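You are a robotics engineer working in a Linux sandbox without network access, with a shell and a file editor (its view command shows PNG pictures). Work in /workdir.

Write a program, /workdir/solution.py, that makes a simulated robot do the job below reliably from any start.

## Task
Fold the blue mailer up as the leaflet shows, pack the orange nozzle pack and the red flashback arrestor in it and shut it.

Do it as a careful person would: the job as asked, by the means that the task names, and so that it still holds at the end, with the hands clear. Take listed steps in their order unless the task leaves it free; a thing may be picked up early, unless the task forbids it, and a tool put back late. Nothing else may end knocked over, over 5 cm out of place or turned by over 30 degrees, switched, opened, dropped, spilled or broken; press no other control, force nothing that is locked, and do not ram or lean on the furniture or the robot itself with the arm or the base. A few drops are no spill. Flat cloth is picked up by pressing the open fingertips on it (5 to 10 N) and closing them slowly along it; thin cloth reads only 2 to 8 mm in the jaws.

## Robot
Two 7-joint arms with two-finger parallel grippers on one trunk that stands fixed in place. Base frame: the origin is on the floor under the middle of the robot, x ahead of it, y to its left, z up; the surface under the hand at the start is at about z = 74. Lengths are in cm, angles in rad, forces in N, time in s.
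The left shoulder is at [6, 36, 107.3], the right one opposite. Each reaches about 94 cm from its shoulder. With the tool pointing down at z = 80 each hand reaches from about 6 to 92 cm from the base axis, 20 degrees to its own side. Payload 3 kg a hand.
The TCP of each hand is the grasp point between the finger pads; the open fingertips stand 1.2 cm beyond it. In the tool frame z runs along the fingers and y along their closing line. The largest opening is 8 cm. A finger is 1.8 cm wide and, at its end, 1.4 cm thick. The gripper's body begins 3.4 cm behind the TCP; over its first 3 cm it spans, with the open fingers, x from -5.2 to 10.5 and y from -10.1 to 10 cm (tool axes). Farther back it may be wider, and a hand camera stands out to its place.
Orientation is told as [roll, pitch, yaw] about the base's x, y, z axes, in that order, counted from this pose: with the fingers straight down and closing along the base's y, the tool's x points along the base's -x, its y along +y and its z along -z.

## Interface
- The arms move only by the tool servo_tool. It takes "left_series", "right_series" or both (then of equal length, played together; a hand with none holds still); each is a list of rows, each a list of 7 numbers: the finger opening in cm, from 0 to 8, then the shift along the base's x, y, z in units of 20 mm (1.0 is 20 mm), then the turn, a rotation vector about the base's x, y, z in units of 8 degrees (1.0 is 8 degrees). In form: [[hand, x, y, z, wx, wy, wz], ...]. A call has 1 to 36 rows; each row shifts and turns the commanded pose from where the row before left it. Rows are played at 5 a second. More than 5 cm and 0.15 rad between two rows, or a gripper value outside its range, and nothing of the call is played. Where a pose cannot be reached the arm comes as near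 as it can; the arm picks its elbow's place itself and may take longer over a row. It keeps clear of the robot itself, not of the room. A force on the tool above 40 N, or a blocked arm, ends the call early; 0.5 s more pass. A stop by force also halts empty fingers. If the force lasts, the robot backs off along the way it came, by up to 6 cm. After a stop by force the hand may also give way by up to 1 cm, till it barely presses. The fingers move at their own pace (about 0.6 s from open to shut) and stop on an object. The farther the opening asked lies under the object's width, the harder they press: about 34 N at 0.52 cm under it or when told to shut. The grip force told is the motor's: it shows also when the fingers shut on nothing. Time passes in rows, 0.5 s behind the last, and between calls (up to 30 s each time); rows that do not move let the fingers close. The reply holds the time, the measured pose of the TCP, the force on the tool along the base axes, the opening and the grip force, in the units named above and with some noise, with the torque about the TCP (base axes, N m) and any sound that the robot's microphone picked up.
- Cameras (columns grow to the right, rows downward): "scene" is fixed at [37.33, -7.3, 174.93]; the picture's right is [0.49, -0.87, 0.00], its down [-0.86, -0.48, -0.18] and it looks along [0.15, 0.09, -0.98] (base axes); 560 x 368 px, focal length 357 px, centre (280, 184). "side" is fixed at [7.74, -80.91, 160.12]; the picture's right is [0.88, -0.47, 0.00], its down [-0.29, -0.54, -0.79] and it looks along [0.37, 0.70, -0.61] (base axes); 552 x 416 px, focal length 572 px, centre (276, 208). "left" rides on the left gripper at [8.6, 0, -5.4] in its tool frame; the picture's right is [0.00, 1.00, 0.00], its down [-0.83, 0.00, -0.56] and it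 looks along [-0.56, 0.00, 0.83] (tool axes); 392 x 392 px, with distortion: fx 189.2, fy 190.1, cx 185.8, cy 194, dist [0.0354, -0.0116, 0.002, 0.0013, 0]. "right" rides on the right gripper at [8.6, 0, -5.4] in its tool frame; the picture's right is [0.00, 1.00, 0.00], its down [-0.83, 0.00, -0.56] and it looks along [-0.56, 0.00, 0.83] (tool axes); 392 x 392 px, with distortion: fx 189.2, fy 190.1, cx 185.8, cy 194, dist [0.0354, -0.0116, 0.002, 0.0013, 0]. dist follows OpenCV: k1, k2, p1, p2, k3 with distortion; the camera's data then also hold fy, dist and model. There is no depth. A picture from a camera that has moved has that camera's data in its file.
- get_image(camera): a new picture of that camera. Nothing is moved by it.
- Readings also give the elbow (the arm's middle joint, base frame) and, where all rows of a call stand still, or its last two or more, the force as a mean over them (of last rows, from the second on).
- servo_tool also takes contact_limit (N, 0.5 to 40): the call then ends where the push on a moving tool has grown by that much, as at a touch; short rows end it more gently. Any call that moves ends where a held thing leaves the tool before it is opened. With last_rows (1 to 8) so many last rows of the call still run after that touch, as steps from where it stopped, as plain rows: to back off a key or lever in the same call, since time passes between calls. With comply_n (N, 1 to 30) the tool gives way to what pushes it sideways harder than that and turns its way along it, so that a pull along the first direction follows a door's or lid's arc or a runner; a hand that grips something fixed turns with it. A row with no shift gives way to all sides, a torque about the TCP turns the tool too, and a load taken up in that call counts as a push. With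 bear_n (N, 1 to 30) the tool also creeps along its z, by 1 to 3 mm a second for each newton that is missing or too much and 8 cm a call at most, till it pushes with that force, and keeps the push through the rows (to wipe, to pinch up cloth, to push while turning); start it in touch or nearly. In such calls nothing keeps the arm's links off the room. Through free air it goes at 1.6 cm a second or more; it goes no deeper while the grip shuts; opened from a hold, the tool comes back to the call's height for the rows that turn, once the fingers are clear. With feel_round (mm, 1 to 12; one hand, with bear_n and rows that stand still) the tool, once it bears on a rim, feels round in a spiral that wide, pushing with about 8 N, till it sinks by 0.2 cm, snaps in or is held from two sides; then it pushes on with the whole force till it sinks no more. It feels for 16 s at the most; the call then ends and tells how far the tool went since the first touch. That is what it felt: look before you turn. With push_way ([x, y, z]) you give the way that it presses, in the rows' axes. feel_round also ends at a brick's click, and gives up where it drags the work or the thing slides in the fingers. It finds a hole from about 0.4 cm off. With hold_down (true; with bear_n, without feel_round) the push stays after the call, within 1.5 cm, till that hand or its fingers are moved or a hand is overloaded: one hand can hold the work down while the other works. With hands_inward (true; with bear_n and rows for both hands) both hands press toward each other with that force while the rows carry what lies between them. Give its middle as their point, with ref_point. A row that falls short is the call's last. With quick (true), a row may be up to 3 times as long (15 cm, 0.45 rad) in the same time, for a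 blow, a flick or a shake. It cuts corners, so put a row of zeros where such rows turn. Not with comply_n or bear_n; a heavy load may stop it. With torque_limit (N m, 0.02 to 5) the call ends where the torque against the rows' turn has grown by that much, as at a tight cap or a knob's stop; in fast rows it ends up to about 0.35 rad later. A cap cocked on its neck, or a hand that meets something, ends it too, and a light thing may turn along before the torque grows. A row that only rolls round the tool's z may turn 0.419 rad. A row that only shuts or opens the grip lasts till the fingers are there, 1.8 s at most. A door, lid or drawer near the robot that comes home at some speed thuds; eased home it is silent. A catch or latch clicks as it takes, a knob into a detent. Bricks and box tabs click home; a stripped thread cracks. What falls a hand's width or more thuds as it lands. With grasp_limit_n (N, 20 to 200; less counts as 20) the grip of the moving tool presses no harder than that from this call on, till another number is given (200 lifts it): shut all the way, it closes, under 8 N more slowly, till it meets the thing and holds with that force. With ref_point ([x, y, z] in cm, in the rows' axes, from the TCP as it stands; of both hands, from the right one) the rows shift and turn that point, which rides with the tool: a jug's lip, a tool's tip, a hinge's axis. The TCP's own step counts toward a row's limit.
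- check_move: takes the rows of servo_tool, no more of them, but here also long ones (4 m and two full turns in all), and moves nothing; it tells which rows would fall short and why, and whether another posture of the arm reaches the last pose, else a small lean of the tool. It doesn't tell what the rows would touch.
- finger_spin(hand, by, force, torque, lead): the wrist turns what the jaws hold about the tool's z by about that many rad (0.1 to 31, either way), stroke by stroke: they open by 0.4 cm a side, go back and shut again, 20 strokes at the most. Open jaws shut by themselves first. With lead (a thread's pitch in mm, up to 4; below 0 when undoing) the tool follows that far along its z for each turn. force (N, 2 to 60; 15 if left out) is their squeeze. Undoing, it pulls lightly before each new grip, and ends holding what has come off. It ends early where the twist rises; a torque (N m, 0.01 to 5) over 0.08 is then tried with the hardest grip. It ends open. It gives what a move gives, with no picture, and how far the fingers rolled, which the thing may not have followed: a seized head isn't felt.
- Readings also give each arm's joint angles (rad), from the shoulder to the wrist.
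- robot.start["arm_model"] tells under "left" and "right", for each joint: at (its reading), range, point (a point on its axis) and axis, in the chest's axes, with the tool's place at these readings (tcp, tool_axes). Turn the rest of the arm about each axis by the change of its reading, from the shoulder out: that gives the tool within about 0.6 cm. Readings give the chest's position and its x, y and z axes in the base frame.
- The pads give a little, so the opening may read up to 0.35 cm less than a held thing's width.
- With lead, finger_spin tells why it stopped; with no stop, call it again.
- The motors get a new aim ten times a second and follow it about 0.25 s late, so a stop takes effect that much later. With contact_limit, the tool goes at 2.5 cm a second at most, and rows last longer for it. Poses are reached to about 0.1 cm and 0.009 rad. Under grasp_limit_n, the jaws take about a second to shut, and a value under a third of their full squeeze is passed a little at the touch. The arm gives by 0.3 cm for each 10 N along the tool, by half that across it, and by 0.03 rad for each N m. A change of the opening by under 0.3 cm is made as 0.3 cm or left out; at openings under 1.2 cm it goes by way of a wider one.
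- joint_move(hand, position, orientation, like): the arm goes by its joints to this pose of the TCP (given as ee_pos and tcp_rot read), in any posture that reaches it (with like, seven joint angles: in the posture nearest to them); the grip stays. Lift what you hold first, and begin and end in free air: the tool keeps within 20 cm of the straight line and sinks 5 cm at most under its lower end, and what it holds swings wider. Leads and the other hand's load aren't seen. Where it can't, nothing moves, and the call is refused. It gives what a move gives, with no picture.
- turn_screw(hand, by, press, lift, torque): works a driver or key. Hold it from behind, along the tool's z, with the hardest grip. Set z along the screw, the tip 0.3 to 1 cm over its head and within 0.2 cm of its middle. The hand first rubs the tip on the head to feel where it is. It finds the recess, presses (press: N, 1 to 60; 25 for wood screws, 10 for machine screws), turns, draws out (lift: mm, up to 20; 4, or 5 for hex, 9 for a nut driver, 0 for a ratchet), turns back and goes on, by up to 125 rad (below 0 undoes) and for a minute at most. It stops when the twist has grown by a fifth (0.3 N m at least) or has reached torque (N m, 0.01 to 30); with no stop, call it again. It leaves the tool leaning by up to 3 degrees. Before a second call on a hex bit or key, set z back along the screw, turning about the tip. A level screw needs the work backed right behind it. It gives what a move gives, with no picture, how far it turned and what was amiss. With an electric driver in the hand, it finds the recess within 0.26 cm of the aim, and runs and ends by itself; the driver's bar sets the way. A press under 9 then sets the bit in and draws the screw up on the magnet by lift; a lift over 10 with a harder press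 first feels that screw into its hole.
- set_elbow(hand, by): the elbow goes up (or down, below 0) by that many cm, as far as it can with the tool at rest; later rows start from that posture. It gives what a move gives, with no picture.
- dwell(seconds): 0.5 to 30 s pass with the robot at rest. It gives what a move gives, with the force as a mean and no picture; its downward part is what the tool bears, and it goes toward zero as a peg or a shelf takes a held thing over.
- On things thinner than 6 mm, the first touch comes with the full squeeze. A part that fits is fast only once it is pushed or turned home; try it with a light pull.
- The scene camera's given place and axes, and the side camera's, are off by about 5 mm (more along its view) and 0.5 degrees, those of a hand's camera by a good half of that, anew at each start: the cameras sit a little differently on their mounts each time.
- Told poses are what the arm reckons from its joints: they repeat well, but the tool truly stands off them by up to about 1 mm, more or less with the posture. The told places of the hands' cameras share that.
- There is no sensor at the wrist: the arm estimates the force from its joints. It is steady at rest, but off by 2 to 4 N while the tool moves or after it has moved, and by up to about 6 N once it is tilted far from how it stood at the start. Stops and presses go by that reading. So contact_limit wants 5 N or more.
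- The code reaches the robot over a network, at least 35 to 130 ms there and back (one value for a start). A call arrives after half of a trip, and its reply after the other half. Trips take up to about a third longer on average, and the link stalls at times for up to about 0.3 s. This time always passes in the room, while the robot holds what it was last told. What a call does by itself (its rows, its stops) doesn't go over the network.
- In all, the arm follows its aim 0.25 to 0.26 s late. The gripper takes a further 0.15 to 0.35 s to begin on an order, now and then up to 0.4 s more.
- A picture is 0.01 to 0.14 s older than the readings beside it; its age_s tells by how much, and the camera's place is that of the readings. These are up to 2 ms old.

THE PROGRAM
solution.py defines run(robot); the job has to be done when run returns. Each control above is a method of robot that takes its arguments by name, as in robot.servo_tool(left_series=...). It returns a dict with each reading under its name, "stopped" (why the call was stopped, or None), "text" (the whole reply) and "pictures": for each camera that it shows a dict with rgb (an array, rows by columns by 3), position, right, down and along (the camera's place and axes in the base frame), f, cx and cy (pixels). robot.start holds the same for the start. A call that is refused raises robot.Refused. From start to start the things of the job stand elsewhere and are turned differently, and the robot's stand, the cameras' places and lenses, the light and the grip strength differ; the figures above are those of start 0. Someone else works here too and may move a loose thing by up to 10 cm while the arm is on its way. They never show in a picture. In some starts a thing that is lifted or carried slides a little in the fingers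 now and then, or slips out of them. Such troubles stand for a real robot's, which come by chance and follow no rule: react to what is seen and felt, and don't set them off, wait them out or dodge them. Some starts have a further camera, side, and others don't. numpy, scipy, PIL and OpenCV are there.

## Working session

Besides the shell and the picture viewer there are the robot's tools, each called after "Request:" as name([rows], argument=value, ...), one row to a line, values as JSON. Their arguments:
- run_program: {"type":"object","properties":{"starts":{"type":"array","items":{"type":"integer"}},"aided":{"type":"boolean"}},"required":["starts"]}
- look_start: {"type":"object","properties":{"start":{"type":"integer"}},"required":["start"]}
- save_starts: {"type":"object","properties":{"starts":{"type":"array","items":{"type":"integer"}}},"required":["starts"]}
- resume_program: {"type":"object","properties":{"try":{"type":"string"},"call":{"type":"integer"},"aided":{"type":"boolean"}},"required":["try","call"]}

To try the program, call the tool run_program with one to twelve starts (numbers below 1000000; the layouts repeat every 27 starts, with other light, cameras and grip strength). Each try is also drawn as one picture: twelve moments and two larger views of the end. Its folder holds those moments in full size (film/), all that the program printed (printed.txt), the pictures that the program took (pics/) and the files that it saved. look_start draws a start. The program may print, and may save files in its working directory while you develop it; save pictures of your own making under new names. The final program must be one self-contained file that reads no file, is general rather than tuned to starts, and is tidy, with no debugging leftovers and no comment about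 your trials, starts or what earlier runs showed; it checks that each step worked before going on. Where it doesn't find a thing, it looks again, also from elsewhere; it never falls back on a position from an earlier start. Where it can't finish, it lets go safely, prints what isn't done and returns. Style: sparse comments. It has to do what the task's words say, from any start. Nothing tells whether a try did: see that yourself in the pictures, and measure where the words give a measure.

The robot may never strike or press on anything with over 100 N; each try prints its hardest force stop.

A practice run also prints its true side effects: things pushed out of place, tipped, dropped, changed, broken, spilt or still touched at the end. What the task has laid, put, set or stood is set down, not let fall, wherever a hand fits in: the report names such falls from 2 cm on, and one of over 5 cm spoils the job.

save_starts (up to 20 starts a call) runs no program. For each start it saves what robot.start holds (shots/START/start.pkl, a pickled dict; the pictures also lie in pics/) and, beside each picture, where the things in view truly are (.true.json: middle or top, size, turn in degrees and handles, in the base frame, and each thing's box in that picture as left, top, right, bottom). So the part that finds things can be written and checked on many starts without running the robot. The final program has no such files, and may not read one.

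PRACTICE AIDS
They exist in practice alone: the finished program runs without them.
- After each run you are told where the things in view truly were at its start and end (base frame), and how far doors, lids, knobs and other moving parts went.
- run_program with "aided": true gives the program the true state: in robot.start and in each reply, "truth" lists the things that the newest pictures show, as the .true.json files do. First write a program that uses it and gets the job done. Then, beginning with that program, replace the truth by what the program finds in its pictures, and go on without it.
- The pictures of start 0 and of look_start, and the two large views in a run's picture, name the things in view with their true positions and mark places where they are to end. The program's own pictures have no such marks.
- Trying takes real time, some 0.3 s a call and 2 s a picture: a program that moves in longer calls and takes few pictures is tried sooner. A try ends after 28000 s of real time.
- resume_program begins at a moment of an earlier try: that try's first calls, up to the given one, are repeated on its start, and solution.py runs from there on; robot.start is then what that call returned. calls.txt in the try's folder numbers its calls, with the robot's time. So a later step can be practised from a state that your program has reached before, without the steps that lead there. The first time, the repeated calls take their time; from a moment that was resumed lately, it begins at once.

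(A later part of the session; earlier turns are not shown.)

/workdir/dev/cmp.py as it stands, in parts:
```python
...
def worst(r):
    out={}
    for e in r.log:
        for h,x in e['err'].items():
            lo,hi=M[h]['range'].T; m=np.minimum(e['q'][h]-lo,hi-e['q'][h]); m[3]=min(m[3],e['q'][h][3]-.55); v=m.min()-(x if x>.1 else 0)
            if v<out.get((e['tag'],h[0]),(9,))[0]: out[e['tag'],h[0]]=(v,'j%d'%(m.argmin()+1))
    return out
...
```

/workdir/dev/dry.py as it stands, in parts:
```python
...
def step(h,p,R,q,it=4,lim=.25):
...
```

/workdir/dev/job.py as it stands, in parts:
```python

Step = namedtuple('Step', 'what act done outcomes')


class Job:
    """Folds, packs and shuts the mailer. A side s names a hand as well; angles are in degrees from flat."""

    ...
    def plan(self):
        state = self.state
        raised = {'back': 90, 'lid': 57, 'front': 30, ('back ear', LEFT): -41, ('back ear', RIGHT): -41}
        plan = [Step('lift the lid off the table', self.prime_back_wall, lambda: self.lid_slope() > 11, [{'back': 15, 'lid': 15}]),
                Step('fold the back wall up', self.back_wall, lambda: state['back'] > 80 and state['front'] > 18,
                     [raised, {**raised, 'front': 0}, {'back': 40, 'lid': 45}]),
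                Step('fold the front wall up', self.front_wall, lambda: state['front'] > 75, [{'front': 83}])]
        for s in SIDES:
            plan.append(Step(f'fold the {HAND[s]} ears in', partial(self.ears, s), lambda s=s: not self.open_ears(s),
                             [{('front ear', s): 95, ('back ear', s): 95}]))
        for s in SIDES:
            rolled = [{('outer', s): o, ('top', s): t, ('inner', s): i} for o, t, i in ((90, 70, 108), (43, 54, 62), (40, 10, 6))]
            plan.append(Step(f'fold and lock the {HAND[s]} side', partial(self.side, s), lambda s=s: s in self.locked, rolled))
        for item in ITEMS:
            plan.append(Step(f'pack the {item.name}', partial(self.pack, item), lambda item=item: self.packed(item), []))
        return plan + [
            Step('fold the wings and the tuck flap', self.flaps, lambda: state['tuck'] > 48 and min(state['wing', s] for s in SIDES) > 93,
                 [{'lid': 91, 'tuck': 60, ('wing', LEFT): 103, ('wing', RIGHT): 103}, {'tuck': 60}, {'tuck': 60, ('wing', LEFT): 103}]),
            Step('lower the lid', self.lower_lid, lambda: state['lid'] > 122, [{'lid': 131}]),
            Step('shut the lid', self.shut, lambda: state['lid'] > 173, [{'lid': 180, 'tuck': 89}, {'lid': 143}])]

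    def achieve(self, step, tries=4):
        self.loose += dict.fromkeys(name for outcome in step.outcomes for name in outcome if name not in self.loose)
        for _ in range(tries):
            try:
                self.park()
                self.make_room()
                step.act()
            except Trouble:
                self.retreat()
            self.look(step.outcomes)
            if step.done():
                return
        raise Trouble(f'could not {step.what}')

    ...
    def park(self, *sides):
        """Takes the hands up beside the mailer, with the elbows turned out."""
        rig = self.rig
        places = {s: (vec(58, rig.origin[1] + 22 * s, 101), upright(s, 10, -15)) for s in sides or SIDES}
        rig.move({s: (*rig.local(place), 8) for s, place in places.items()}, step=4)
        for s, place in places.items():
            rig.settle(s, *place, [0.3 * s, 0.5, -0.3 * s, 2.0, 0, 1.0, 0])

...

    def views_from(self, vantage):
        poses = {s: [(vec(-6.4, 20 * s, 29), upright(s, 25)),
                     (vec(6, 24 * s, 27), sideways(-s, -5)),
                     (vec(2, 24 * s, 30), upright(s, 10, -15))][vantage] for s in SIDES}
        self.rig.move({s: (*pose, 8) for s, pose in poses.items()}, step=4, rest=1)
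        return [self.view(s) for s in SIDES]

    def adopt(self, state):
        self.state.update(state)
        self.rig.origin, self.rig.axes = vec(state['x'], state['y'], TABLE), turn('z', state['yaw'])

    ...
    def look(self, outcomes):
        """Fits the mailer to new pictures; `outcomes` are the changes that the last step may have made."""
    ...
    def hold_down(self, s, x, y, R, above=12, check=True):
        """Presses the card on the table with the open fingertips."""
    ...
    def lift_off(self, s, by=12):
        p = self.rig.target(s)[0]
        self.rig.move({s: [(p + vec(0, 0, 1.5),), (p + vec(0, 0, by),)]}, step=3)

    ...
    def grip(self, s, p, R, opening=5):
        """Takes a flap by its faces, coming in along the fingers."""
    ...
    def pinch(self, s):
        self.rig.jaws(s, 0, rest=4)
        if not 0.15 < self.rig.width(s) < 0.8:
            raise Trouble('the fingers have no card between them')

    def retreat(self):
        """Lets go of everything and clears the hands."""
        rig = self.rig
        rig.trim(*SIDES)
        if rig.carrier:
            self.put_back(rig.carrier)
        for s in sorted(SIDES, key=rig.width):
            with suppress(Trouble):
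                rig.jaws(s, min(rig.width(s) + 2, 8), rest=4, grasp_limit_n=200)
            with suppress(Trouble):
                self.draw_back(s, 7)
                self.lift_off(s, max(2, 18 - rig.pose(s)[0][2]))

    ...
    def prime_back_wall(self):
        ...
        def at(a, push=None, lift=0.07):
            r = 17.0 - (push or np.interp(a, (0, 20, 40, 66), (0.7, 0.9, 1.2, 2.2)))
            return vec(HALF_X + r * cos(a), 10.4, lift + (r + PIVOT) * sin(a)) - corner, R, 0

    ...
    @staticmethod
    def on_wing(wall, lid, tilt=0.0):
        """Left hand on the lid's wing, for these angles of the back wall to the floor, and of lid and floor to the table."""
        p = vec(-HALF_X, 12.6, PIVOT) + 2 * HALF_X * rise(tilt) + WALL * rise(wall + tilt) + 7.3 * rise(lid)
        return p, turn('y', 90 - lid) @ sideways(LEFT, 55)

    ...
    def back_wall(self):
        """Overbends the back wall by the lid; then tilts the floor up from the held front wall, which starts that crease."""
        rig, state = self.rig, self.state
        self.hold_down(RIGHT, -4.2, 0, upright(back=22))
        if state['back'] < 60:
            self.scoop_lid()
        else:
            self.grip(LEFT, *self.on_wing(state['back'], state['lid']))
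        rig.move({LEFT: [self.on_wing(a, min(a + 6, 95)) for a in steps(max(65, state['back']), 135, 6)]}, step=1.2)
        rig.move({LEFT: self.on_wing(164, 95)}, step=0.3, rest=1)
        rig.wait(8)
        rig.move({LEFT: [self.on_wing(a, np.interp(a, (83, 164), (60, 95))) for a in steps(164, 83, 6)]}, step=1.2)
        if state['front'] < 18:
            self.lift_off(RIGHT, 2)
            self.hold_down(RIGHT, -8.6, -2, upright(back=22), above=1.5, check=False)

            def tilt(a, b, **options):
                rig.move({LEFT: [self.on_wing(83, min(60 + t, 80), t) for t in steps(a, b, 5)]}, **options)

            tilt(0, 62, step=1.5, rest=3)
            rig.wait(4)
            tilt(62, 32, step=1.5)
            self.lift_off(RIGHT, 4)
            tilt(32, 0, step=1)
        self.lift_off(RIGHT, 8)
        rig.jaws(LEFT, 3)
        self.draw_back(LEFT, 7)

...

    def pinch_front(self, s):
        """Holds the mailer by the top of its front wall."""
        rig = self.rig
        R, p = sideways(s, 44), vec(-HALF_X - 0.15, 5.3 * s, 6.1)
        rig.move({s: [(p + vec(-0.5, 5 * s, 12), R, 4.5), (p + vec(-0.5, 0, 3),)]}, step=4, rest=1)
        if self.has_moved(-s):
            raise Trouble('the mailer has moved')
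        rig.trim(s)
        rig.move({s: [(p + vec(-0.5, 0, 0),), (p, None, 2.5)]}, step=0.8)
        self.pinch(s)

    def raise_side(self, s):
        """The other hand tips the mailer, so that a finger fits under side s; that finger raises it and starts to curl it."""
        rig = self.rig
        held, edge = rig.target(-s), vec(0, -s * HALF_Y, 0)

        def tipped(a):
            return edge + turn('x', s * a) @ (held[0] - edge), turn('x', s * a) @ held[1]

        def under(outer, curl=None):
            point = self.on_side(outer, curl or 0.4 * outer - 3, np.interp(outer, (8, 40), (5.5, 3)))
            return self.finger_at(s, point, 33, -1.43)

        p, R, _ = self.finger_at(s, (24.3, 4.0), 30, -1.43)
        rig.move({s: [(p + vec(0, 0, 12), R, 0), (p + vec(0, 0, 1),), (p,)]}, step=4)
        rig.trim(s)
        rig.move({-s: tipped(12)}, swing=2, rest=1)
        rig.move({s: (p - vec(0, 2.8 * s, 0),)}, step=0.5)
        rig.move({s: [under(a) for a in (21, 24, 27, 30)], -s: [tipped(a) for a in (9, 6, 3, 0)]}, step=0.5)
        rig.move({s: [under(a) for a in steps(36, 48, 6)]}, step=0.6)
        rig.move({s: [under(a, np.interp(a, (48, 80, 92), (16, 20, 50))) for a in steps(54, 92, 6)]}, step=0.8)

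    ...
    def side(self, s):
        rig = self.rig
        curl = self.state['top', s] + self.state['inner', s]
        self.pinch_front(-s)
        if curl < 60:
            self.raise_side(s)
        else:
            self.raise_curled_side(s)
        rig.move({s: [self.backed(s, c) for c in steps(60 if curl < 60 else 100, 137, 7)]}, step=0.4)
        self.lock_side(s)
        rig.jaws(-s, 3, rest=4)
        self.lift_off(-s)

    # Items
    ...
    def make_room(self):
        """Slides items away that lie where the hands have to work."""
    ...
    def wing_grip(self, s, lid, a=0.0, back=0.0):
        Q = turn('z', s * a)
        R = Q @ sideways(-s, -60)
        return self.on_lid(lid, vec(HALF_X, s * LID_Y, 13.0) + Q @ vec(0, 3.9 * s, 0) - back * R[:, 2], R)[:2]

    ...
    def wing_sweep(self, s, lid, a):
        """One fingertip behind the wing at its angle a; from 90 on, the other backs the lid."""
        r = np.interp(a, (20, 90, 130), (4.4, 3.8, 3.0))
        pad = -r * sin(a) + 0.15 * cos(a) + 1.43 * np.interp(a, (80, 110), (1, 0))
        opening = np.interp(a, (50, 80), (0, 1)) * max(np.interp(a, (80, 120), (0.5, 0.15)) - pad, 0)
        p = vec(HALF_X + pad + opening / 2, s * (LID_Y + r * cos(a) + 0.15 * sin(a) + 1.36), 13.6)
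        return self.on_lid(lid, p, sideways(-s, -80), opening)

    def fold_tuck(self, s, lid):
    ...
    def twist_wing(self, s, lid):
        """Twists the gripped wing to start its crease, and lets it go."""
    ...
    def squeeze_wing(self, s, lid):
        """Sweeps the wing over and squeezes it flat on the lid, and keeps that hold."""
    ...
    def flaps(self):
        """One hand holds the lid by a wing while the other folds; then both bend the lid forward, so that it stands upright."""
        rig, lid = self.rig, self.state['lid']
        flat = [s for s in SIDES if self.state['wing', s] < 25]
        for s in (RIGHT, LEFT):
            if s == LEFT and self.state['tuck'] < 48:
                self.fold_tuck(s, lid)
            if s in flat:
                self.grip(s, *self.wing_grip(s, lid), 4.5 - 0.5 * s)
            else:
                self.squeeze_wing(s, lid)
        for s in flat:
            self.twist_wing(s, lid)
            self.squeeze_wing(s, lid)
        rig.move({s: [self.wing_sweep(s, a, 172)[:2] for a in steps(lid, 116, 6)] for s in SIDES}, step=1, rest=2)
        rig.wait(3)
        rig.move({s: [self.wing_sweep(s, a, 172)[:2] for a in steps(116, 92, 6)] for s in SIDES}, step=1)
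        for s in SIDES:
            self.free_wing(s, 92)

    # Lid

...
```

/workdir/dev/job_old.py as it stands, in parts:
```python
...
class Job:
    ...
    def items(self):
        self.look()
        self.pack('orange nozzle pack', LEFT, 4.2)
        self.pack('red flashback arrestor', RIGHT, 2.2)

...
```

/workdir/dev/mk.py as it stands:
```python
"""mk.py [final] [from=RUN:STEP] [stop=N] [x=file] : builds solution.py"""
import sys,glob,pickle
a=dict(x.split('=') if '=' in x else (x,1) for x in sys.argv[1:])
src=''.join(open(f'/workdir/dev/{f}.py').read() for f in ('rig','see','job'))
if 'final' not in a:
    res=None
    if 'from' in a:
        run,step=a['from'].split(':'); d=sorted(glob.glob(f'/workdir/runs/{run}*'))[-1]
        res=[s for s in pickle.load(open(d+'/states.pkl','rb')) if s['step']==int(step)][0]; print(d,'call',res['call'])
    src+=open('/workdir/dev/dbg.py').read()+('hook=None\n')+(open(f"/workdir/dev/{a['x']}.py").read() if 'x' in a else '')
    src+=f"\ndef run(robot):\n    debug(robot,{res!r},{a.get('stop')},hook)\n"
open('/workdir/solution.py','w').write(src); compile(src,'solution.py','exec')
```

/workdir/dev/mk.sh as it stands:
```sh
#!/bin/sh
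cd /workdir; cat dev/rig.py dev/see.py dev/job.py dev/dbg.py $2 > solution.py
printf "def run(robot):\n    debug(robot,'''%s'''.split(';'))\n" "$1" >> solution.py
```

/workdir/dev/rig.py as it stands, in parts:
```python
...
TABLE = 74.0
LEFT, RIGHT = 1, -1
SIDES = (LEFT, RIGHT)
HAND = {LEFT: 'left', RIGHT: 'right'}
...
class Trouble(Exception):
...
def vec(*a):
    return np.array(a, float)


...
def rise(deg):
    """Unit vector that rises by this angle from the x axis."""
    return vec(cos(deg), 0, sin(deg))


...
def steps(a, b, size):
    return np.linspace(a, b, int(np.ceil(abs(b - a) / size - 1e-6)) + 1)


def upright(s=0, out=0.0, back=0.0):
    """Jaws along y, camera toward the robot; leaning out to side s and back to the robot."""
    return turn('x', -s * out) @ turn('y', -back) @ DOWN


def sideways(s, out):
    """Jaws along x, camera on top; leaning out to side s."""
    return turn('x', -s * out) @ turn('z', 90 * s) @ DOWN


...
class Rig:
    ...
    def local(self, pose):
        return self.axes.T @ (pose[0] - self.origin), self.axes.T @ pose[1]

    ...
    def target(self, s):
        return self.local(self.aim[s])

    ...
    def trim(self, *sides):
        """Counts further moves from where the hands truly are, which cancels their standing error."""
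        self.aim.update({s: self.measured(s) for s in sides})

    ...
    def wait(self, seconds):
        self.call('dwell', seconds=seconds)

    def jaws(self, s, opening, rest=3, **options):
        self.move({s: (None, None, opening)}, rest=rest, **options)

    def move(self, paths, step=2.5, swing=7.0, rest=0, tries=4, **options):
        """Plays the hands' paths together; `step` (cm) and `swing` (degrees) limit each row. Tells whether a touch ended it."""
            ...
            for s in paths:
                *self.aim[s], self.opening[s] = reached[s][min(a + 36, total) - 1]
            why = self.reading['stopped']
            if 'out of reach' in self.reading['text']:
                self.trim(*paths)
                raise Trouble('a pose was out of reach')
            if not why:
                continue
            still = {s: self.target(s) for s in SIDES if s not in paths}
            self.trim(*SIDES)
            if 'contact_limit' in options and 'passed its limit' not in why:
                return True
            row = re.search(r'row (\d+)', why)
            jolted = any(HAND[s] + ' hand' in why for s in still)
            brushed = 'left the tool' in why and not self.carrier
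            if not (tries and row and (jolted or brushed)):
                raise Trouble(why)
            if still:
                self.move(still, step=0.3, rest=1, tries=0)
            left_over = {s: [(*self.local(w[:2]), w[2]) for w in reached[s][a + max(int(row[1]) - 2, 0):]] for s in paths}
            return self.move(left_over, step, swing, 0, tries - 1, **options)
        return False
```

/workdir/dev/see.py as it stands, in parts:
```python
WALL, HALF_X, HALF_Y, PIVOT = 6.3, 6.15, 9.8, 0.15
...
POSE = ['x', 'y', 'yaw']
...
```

```bash
cd /workdir; cp dev/job.py dev/job_056.py; python3 - <<'E'
import re
p='dev/rig.py'; s=open(p).read()
old=s[s.index("            still = {s: self.target(s) for s in SIDES if s not in paths}"):s.index("            left_over =")]
new='''            # A stop drops both hands' aims, so the hand that stood still has to take up its press again.
            still = {s: self.target(s) for s in SIDES if s not in paths}
            self.trim(*SIDES)
            if 'contact_limit' in options and 'passed its limit' not in why:
                return True
            row = re.search(r'row (\\d+)', why)
            jolted = any(HAND[s] + ' hand' in why for s in still)
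            brushed = 'left the tool' in why and not self.carrier
            if still and tries:
                self.move(still, step=0.3, rest=1, tries=0)
            if not (tries and row and (jolted or brushed)):
                raise Trouble(why)
'''
s=s.replace(old,new); open(p,'w').write(s)

p='dev/job.py'; s=open(p).read()
def rep(a,b,n=1):
    global s
    assert s.count(a)==n,(a,s.count(a)); s=s.replace(a,b)
rep("""Step = namedtuple('Step', 'what act done outcomes')
""","""Step = namedtuple('Step', 'what act done outcomes')

# The mailer's x, y and yaw at which both hands reach all of it best, and how far from them they still do.
BEST, LEEWAY = vec(53, 4.5, 0), vec(6.5, 10, 7)
""")
rep("""        for _ in range(tries):
            try:
                self.park()
                self.make_room()
""","""        for attempt in range(tries):
            try:
                self.square_up(LEEWAY * (0.7 if attempt > 1 else 1))
                self.park()
                self.make_room()
""")
rep("""        places = {s: (vec(58, rig.origin[1] + 22 * s, 101), upright(s, 10, -15)) for s in sides or SIDES}
""","""        places = {s: (vec(58, self.near_best(1)[1] + 22 * s, 101), upright(s, 10, -15)) for s in sides or SIDES}
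""")
rep("""    def views_from(self, vantage):
        poses = {s: [(vec(-6.4, 20 * s, 29), upright(s, 25)),
                     (vec(6, 24 * s, 27), sideways(-s, -5)),
                     (vec(2, 24 * s, 30), upright(s, 10, -15))][vantage] for s in SIDES}
        self.rig.move({s: (*pose, 8) for s, pose in poses.items()}, step=4, rest=1)
""","""    def near_best(self, share):
        \"\"\"The x, y and yaw nearest to the mailer's within this share of the leeway.\"\"\"
        return np.clip([self.state[k] for k in POSE], BEST - share * LEEWAY, BEST + share * LEEWAY)

    def views_from(self, vantage):
        middle = vec(*self.near_best(0.9)[:2], TABLE)
        poses = {s: [(vec(-6.4, 20 * s, 29), upright(s, 25)),
                     (vec(6, 24 * s, 27), sideways(-s, -5)),
                     (vec(2, 24 * s, 30), upright(s, 10, -15))][vantage] for s in SIDES}
        self.rig.move({s: (*self.rig.local((middle + p, R)), 8) for s, (p, R) in poses.items()}, step=4, rest=1)
""")
rep("self.square_up(LEEWAY * (0.7 if attempt > 1 else 1))","self.square_up(0.7 if attempt > 1 else 1)")
rep("""        rig = self.rig
        rig.trim(*SIDES)
        if rig.carrier:
""","""        rig = self.rig
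        if rig.carrier:
""")
pinch_front=s[s.index("    def pinch_front(self, s):"):s.index("    def raise_side(self, s):")]
rep(pinch_front,"")
rep("""    def retreat(self):""",pinch_front+"""    def free_front(self, s):
        self.rig.jaws(s, 3, rest=4)
        self.lift_off(s)

    def square_up(self, share):
        \"\"\"Drags the mailer back, if it has got to where the hands would not reach all of it.\"\"\"
        rig, state = self.rig, self.state
        if state['lid'] > 110 or (self.near_best(share) == [state[k] for k in POSE]).all():
            return
        s = RIGHT if state['yaw'] + state['y'] > BEST[1] else LEFT
        self.park()
        if state['front'] > 70:
            self.pinch_front(s)
        else:
            self.hold_down(s, 0.8, 11 * s, upright(back=-5))
        held = rig.target(s)
        self.adopt(dict(zip(POSE, self.near_best(0.5)), yaw=0.0))
        rig.move({s: held}, step=0.7, swing=2, rest=1)
        (self.free_front if state['front'] > 70 else self.lift_off)(s)
        self.look([])

    def retreat(self):""")
rep("""        rig.jaws(-s, 3, rest=4)
        self.lift_off(-s)
""","""        self.free_front(-s)
""")
rep("np.interp(a, (0, 20, 40, 66), (0.7, 0.9, 1.2, 2.2))","np.interp(a, (0, 10, 30, 66), (0.8, 0.9, 1.6, 1.8))")
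rep("""    def on_wing(wall, lid, tilt=0.0):""","""    def on_wing(wall, lid, tilt=0.0, taut=0.0):""")
rep("WALL * rise(wall + tilt) + 7.3 * rise(lid)","(WALL + taut) * rise(wall + tilt) + 7.3 * rise(lid)")
rep("""        rig.move({LEFT: [self.on_wing(a, min(a + 6, 95)) for a in steps(max(65, state['back']), 135, 6)]}, step=1.2)
        rig.move({LEFT: self.on_wing(164, 95)}, step=0.3, rest=1)
        rig.wait(8)
""","""        # Drawn taut, the lid can bend back against the wall, whichever way it was bent before.
        rig.move({LEFT: [self.on_wing(a, np.interp(a, (65, 90, 125), (71, 78, 95)), taut=np.interp(a, (65, 75, 100, 125), (0, 1.3, 1.3, 0)))
                         for a in steps(max(65, state['back']), 135, 5)]}, step=1)
        self.check_pinch(LEFT)
        rig.move({LEFT: self.on_wing(164, 95)}, step=0.3, rest=1)
        rig.wait(8)
""")
rep("""        self.rig.jaws(s, 0, rest=4)
        if not 0.15""","""        self.rig.jaws(s, 0, rest=4)
        self.check_pinch(s)

    def check_pinch(self, s):
        if not 0.15""")
rep("the fingers have no card between them","the fingers have no flat hold on the card")
rep("max(np.interp(a, (80, 120), (0.5, 0.15)) - pad, 0)","max(np.interp(a, (100, 130), (1.3, 0.15)) - pad, 0)")
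old=s[s.index("        flat = [s for s in SIDES if self.state['wing', s] < 25]"):s.index("        rig.move({s: [self.wing_sweep(s, a, 172)[:2] for a in steps(lid, 116, 6)]")]
rep(old,"""        flat = [s for s in SIDES if self.state['wing', s] < 25]
        if RIGHT in flat:
            self.grip(RIGHT, *self.wing_grip(RIGHT, lid), 5)
        else:
            self.pinch_front(RIGHT)
        if self.state['tuck'] < 48:
            self.fold_tuck(LEFT, lid)
        if LEFT in flat:
            self.grip(LEFT, *self.wing_grip(LEFT, lid), 4)
            self.twist_wing(LEFT, lid)
        self.squeeze_wing(LEFT, lid)
        if RIGHT in flat:
            self.twist_wing(RIGHT, lid)
        else:
            self.free_front(RIGHT)
            self.park(RIGHT)
        self.squeeze_wing(RIGHT, lid)
""")
rep("state['lid'] > 173","state['lid'] > 168")
open(p,'w').write(s)
E
cat dev/cmp.py | head -60; cat dev/clr.py
```

```text
"""Dry run of the whole plan (kinematics only); compares old and new jobs' paths."""
import sys; sys.path.insert(0,'/workdir/dev')
import dry,numpy as np
from kin import M
np.set_printoptions(precision=2,suppress=True,linewidth=200)
def load(files):
    G={}
    for f in files: exec(compile(open(f'/workdir/dev/{f}.py').read(),f,'exec'),G)
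    return G
def new(O,yaw=0,only=None,G=None,pre=None):
    G=G or load(['rig','see','job']); r=dry.Dry(O,yaw); J=G['Job']; job=J(r); job.adopt({'x':O[0],'y':O[1],'yaw':yaw})
    J.has_moved=lambda j,s:False; J.view=lambda j,s:None; J.check_hold=lambda *a:None; J.make_room=lambda j:None; J.packed=lambda j,i:False
    J.spot=lambda j,it,v:np.array([8.,34 if it.orange else -32,G.get('IY',0)])
    G['Rig'].width=lambda rig,s:0.6 if rig.reading[G['HAND'][s]+'_grip_width']<.3 else rig.reading[G['HAND'][s]+'_grip_width']
    marks=[]
    for i,st in enumerate(job.plan()):
        if only is None or i in only:
            n=len(r.log); job.park()
            if pre: pre(job,i)
            st.act(); job.views_from(0)
            for e in r.log[n:]: e['tag']='%d %s'%(i,st.what)
        if st.outcomes: job.state.update(st.outcomes[0])
    return r
def worst(r):
    out={}
    for e in r.log:
        for h,x in e['err'].items():
            lo,hi=M[h]['range'].T; m=np.minimum(e['q'][h]-lo,hi-e['q'][h]); m[3]=min(m[3],e['q'][h][3]-.55); v=m.min()-(x if x>.1 else 0)
            if v<out.get((e['tag'],h[0]),(9,))[0]: out[e['tag'],h[0]]=(v,'j%d'%(m.argmin()+1))
    return out
if __name__=='__main__':
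    O=(52,4); G=load(['rig_old','see_old','job_old'])
    a=dry.go(G,O,'park;back_wall;front_wall;ears(1);ears(-1);side(1);side(-1);items;flaps;lower_lid;shut'); b=new(O)
    from scipy.spatial import cKDTree
    feat=lambda log,h:np.array([np.r_[e['pose'][h][0],e['pose'][h][1].ravel()*8,e['g'][h]/2] for e in log])
    for h in M:
        d,_=cKDTree(feat(b.log,h)).query(feat(a.log,h)); o={}
        for e,x in zip(a.log,d): o[e['tag']]=max(o.get(e['tag'],0),x)
        print(h,{k:round(v,2) for k,v in o.items() if v>.05})
    print(len(a.log),len(b.log),{k:v for k,v in worst(b).items() if v[0]<.15})
"""clr.py steps [x y]: clearances along the dry path"""
import sys; sys.path.insert(0,'/workdir/dev')
import cmp,view,numpy as np
only=eval(sys.argv[1])
for O in ([(float(sys.argv[2]),float(sys.argv[3]))] if len(sys.argv)>2 else [(47.5,-4),(47.5,13),(58.5,-4),(58.5,13)]):
    r=cmp.new(O,0,only); print(O,{k:(round(v[0],2),v[1]) for k,v in cmp.worst(r).items() if v[0]<.15}); view.clear(r.log,1)
```

```bash
cd /workdir; cat > dev/reg.py <<'E'
import sys; sys.path.insert(0,'/workdir/dev')
import cmp,time
for O,yaw in eval(sys.argv[1]):
    t=time.time()
    try: r=cmp.new(O,yaw,eval(sys.argv[2]) if len(sys.argv)>2 else None)
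    except Exception as e: print(O,yaw,'EXC',e); continue
    print(O,yaw,{k[0].split()[0]+k[1]:(round(float(v[0]),2),v[1]) for k,v in cmp.worst(r).items() if v[0]<.06},flush=True)
E
(timeout 560 python3 dev/reg.py '[((46.5,y),w) for y in(-5.5,14.5) for w in(-7,7)]+[((47.5,4),0)]' > /tmp/r1.txt &  timeout 560 python3 dev/reg.py '[((59.5,y),w) for y in(-5.5,14.5) for w in(-7,7)]+[((53,4.5),0)]' > /tmp/r2.txt; wait); cat /tmp/r1.txt /tmp/r2.txt; python3 dev/mk.py from=056_start111:1 stop=2
```

```text
(46.5, -5.5) -7 {'0r': (0.01, 'j7'), '1r': (0.0, 'j7'), '2r': (0.01, 'j5'), '9r': (-17.12, 'j2'), '10r': (0.02, 'j3')}
(46.5, -5.5) 7 {'0r': (0.0, 'j7'), '1r': (0.0, 'j7'), '9l': (0.03, 'j6'), '9r': (0.05, 'j3'), '11l': (0.0, 'j7')}
(46.5, 14.5) -7 {'1r': (0.02, 'j7'), '2r': (0.0, 'j5'), '9r': (-6.95, 'j5'), '10r': (-30.36, 'j5')}
(46.5, 14.5) 7 {'2r': (0.02, 'j5'), '9r': (-7.75, 'j6'), '10r': (-30.36, 'j5')}
(47.5, 4) 0 {'0r': (0.04, 'j7'), '1r': (0.0, 'j7'), '2r': (0.01, 'j5'), '9r': (0.0, 'j6'), '10r': (0.05, 'j3')}
(59.5, -5.5) -7 {'0l': (-2.76, 'j4'), '1l': (0.01, 'j4'), '10l': (-0.09, 'j4')}
(59.5, -5.5) 7 {'11l': (0.02, 'j7')}
(59.5, 14.5) -7 {'1l': (-0.01, 'j4'), '2r': (0.0, 'j5'), '9l': (-50.61, 'j4'), '10l': (-57.26, 'j4')}
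(59.5, 14.5) 7 {'11r': (-2.49, 'j4')}
(53, 4.5) 0 {}
/workdir/runs/056_start111 call 50
```

```bash
cd /workdir; python3 - <<'E'
p='dev/job.py'; s=open(p).read()
def rep(a,b,n=1):
    global s
    assert s.count(a)==n,(a,s.count(a)); s=s.replace(a,b)
rep("namedtuple('Step', 'what act done outcomes')","namedtuple('Step', 'what act done outcomes leeway', defaults=[1.0])")
rep("vec(53, 4.5, 0), vec(6.5, 10, 7)","vec(53.3, 4.5, 0), vec(6.5, 9.5, 6)")
rep("self.square_up(0.7 if attempt > 1 else 1)","self.square_up(0.6 if attempt > 1 else step.leeway)")
rep("{'tuck': 60}, {'tuck': 60, ('wing', LEFT): 103}]),","{'tuck': 60},\n                  {'tuck': 60, ('wing', LEFT): 103}, {'tuck': 60, ('wing', LEFT): 103, ('wing', RIGHT): 55}], 0.75),")
open(p,'w').write(s)
E
python3 dev/mk.py from=056_start111:1 stop=2
```

```text
/workdir/runs/056_start111 call 50
```

Request:
resume_program(try="056_start111", call=50, aided=true)

```text
start 111: the program ran to its end; ended at 169 s after 30 calls; force stops 0; side effects: none; picture: runs/057_start111/film.png
truly, at the start (base frame, cm): blue mailer middle [47.5, 8.0, 74.1], turned -90.0 degrees; orange nozzle pack middle [55.3, 45.9, 74.9], turned 146.0 degrees; blue mailer inside top [47.9, 8.0, 74.3], turned -90.0 degrees; red flashback arrestor middle [54.7, -21.5, 75.0], turned -62.0 degrees; blue mailer left inner wall middle [47.5, 27.9, 74.1], turned to 0.0 degrees (shut 90.0, open 0.0); blue mailer left wall top middle [47.5, 24.5, 74.1], turned to 0.0 degrees (shut 90.0, open 0.0); blue mailer left front ear middle [38.3, 20.2, 74.1], turned to -0.0 degrees (shut 90.0, open 0.0); blue mailer left outer wall middle [47.5, 21.0, 74.1], turned to 0.0 degrees (shut 90.0, open 0.0); blue mailer right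 back ear middle [56.7, -4.2, 74.1], turned to 0.0 degrees (shut 90.0, open 0.0); blue mailer right lid wing middle [66.0, -3.0, 74.1], turned to 0.0 degrees (shut 90.0, open 0.0); blue mailer right inner wall middle [47.5, -11.9, 74.1], turned to 0.0 degrees (shut 90.0, open 0.0); blue mailer right wall top middle [47.5, -8.5, 74.1], turned to 0.0 degrees (shut 90.0, open 0.0); blue mailer right outer wall middle [47.5, -5.0, 74.1], turned to 0.0 degrees (shut 90.0, open 0.0); blue mailer left back ear middle [56.7, 20.2, 74.1], turned to 0.0 degrees (shut 90.0, open 0.0); blue mailer front wall middle [38.2, 8.0, 74.1], turned to 0.0 degrees (shut 90.0, open 0.0); blue mailer back wall middle [56.8, 8.0, 74.1], turned to -0.0 degrees (shut 90.0, open 0.0)
truly, at the end (base frame, cm): blue mailer middle [48.2, 7.8, 74.1], turned -87.0 degrees; orange nozzle pack middle [55.3, 45.9, 74.9], turned 146.0 degrees; blue mailer inside top [48.6, 7.9, 74.3], turned -87.0 degrees; red flashback arrestor middle [54.7, -25.9, 75.0], turned -62.0 degrees; blue mailer left lid wing middle [57.2, 19.4, 85.5], turned to -1.2 degrees (shut 90.0, open 0.0); blue mailer right lid wing middle [58.3, -2.7, 85.5], turned to -0.0 degrees (shut 90.0, open 0.0); blue mailer right front ear middle [40.1, -4.8, 75.6], turned to 0.1 degrees (shut 90.0, open 0.0); blue mailer left front ear middle [38.8, 19.6, 75.6], turned to 0.0 degrees (shut 90.0, open 0.0); blue mailer left inner wall middle [47.2, 27.7, 74.3], turned to -0.0 degrees (shut 90.0, open 0.0); blue mailer left wall top middle [47.4, 24.3, 74.2], turned to -0.0 degrees (shut 90.0, open 0.0); blue mailer right inner wall middle [49.3, -12.0, 74.3], turned to -0.0 degrees (shut 90.0, open 0.0); blue mailer right wall top middle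 [49.1, -8.6, 74.2], turned to -0.0 degrees (shut 90.0, open 0.0); blue mailer left outer wall middle [47.6, 20.8, 74.2], turned to 0.6 degrees (shut 90.0, open 0.0); blue mailer right outer wall middle [48.9, -5.1, 74.2], turned to 0.7 degrees (shut 90.0, open 0.0); blue mailer left back ear middle [55.7, 19.7, 77.2], turned to -44.9 degrees (shut 90.0, open 0.0); blue mailer tuck flap middle [62.6, 8.6, 92.6], turned to -0.0 degrees (shut 90.0, open 0.0)
truly, parts that move: blue mailer left inner wall turns from 90 (shut) to 0 (open) degrees: 0 at the start, 0 to 0 on the way, -0 at the end; blue mailer left wall top turns from 90 (shut) to 0 (open) degrees: 0 at the start, 0 to 0 on the way, -0 at the end; blue mailer left front ear turns from 90 (shut) to 0 (open) degrees: -0 at the start, -0 to -0 on the way, 0 at the end; blue mailer left outer wall turns from 90 (shut) to 0 (open) degrees: 0 at the start, 0 to 0.6 on the way, 0.6 at the end; blue mailer right back ear turns from 90 (shut) to 0 (open) degrees: 0 at the start, -78.8 to 0 on the way, -44.9 at the end; blue mailer right lid wing turns from 90 (shut) to 0 (open) degrees: 0 at the start, 0 to 0 on the way, -0 at the end; blue mailer right inner wall turns from 90 (shut) to 0 (open) degrees: 0 at the start, 0 to 0 on the way, -0 at the end; blue mailer right wall top turns from 90 (shut) to 0 (open) degrees: 0 at the start, 0 to 0 on the way, -0 at the end
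```

```bash
cd /workdir; d=$(ls -d runs/* | tail -1); echo $d; cut -c1-170 $d/marks.txt | head -40
```

```text
runs/057_start111
[0] start @47.3,8.1,0.0 y1 ora[ 8.  37.8  0.7] y146 t0 red[  7.4 -34.    0.8] y-62 t0
== 1 fold the back wall up call 2 clock 99 real 2
[3] park:538 Lid=20
[6] hold_down:626 B=8
   has_moved:594 share 0.75 n1 0.2s x+0.03 y+0.01 yaw-0.30 
[11] scoop_lid:747 B=40 Lid=46 lW=12
[12] pinch:650 g0.69/8.00 B=47 Lid=35
[13] back_wall:759 B=140 Lid=-47 lBe=-8 lW=-3 rBe=-8
[14] back_wall:762 lF30 B=162 Lid=-68 lBe=-79 rBe=-79
[15] back_wall:763 lF26
[16] back_wall:764 B=91 Lid=-34 lBe=-45 rBe=-45
[20] tilt:770 F=59 Lid=-68 lW=1 @44.4,8.1,5.2 y1 t59
[22] tilt:770 F=29 Lid=-40 @46.6,8.1,3.0 y1 t30
[24] tilt:770 B=95 Lid=-37 lW=-3 @48.2,7.9,0.0 y3
[26] back_wall:778 B=91
   look:586 share 0.90 n2 2.5s x+0.11 y-0.00 yaw-0.21 B91(91) Lid56(56) F28(29)
== end call 30 clock 169 real 136 F=29 B=91 Lid=-35 T=-0 lFe=0 lBe=-45 lO=1 lT=-0 lI=-0 lW=-1 rFe=0 rBe=-45 rO=1 rT=-0 rI=-0 rW=-0
```

```bash
cd /workdir; sed -i 's/self.on_wing(164, 95)/self.on_wing(163, 95)/; s/np.interp(a, (83, 164), (60, 95))) for a in steps(164, 83, 6)/np.interp(a, (83, 163), (60, 95))) for a in steps(163, 83, 6)/' dev/job.py; python3 dev/mk.py
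```

```text
(no output)
```

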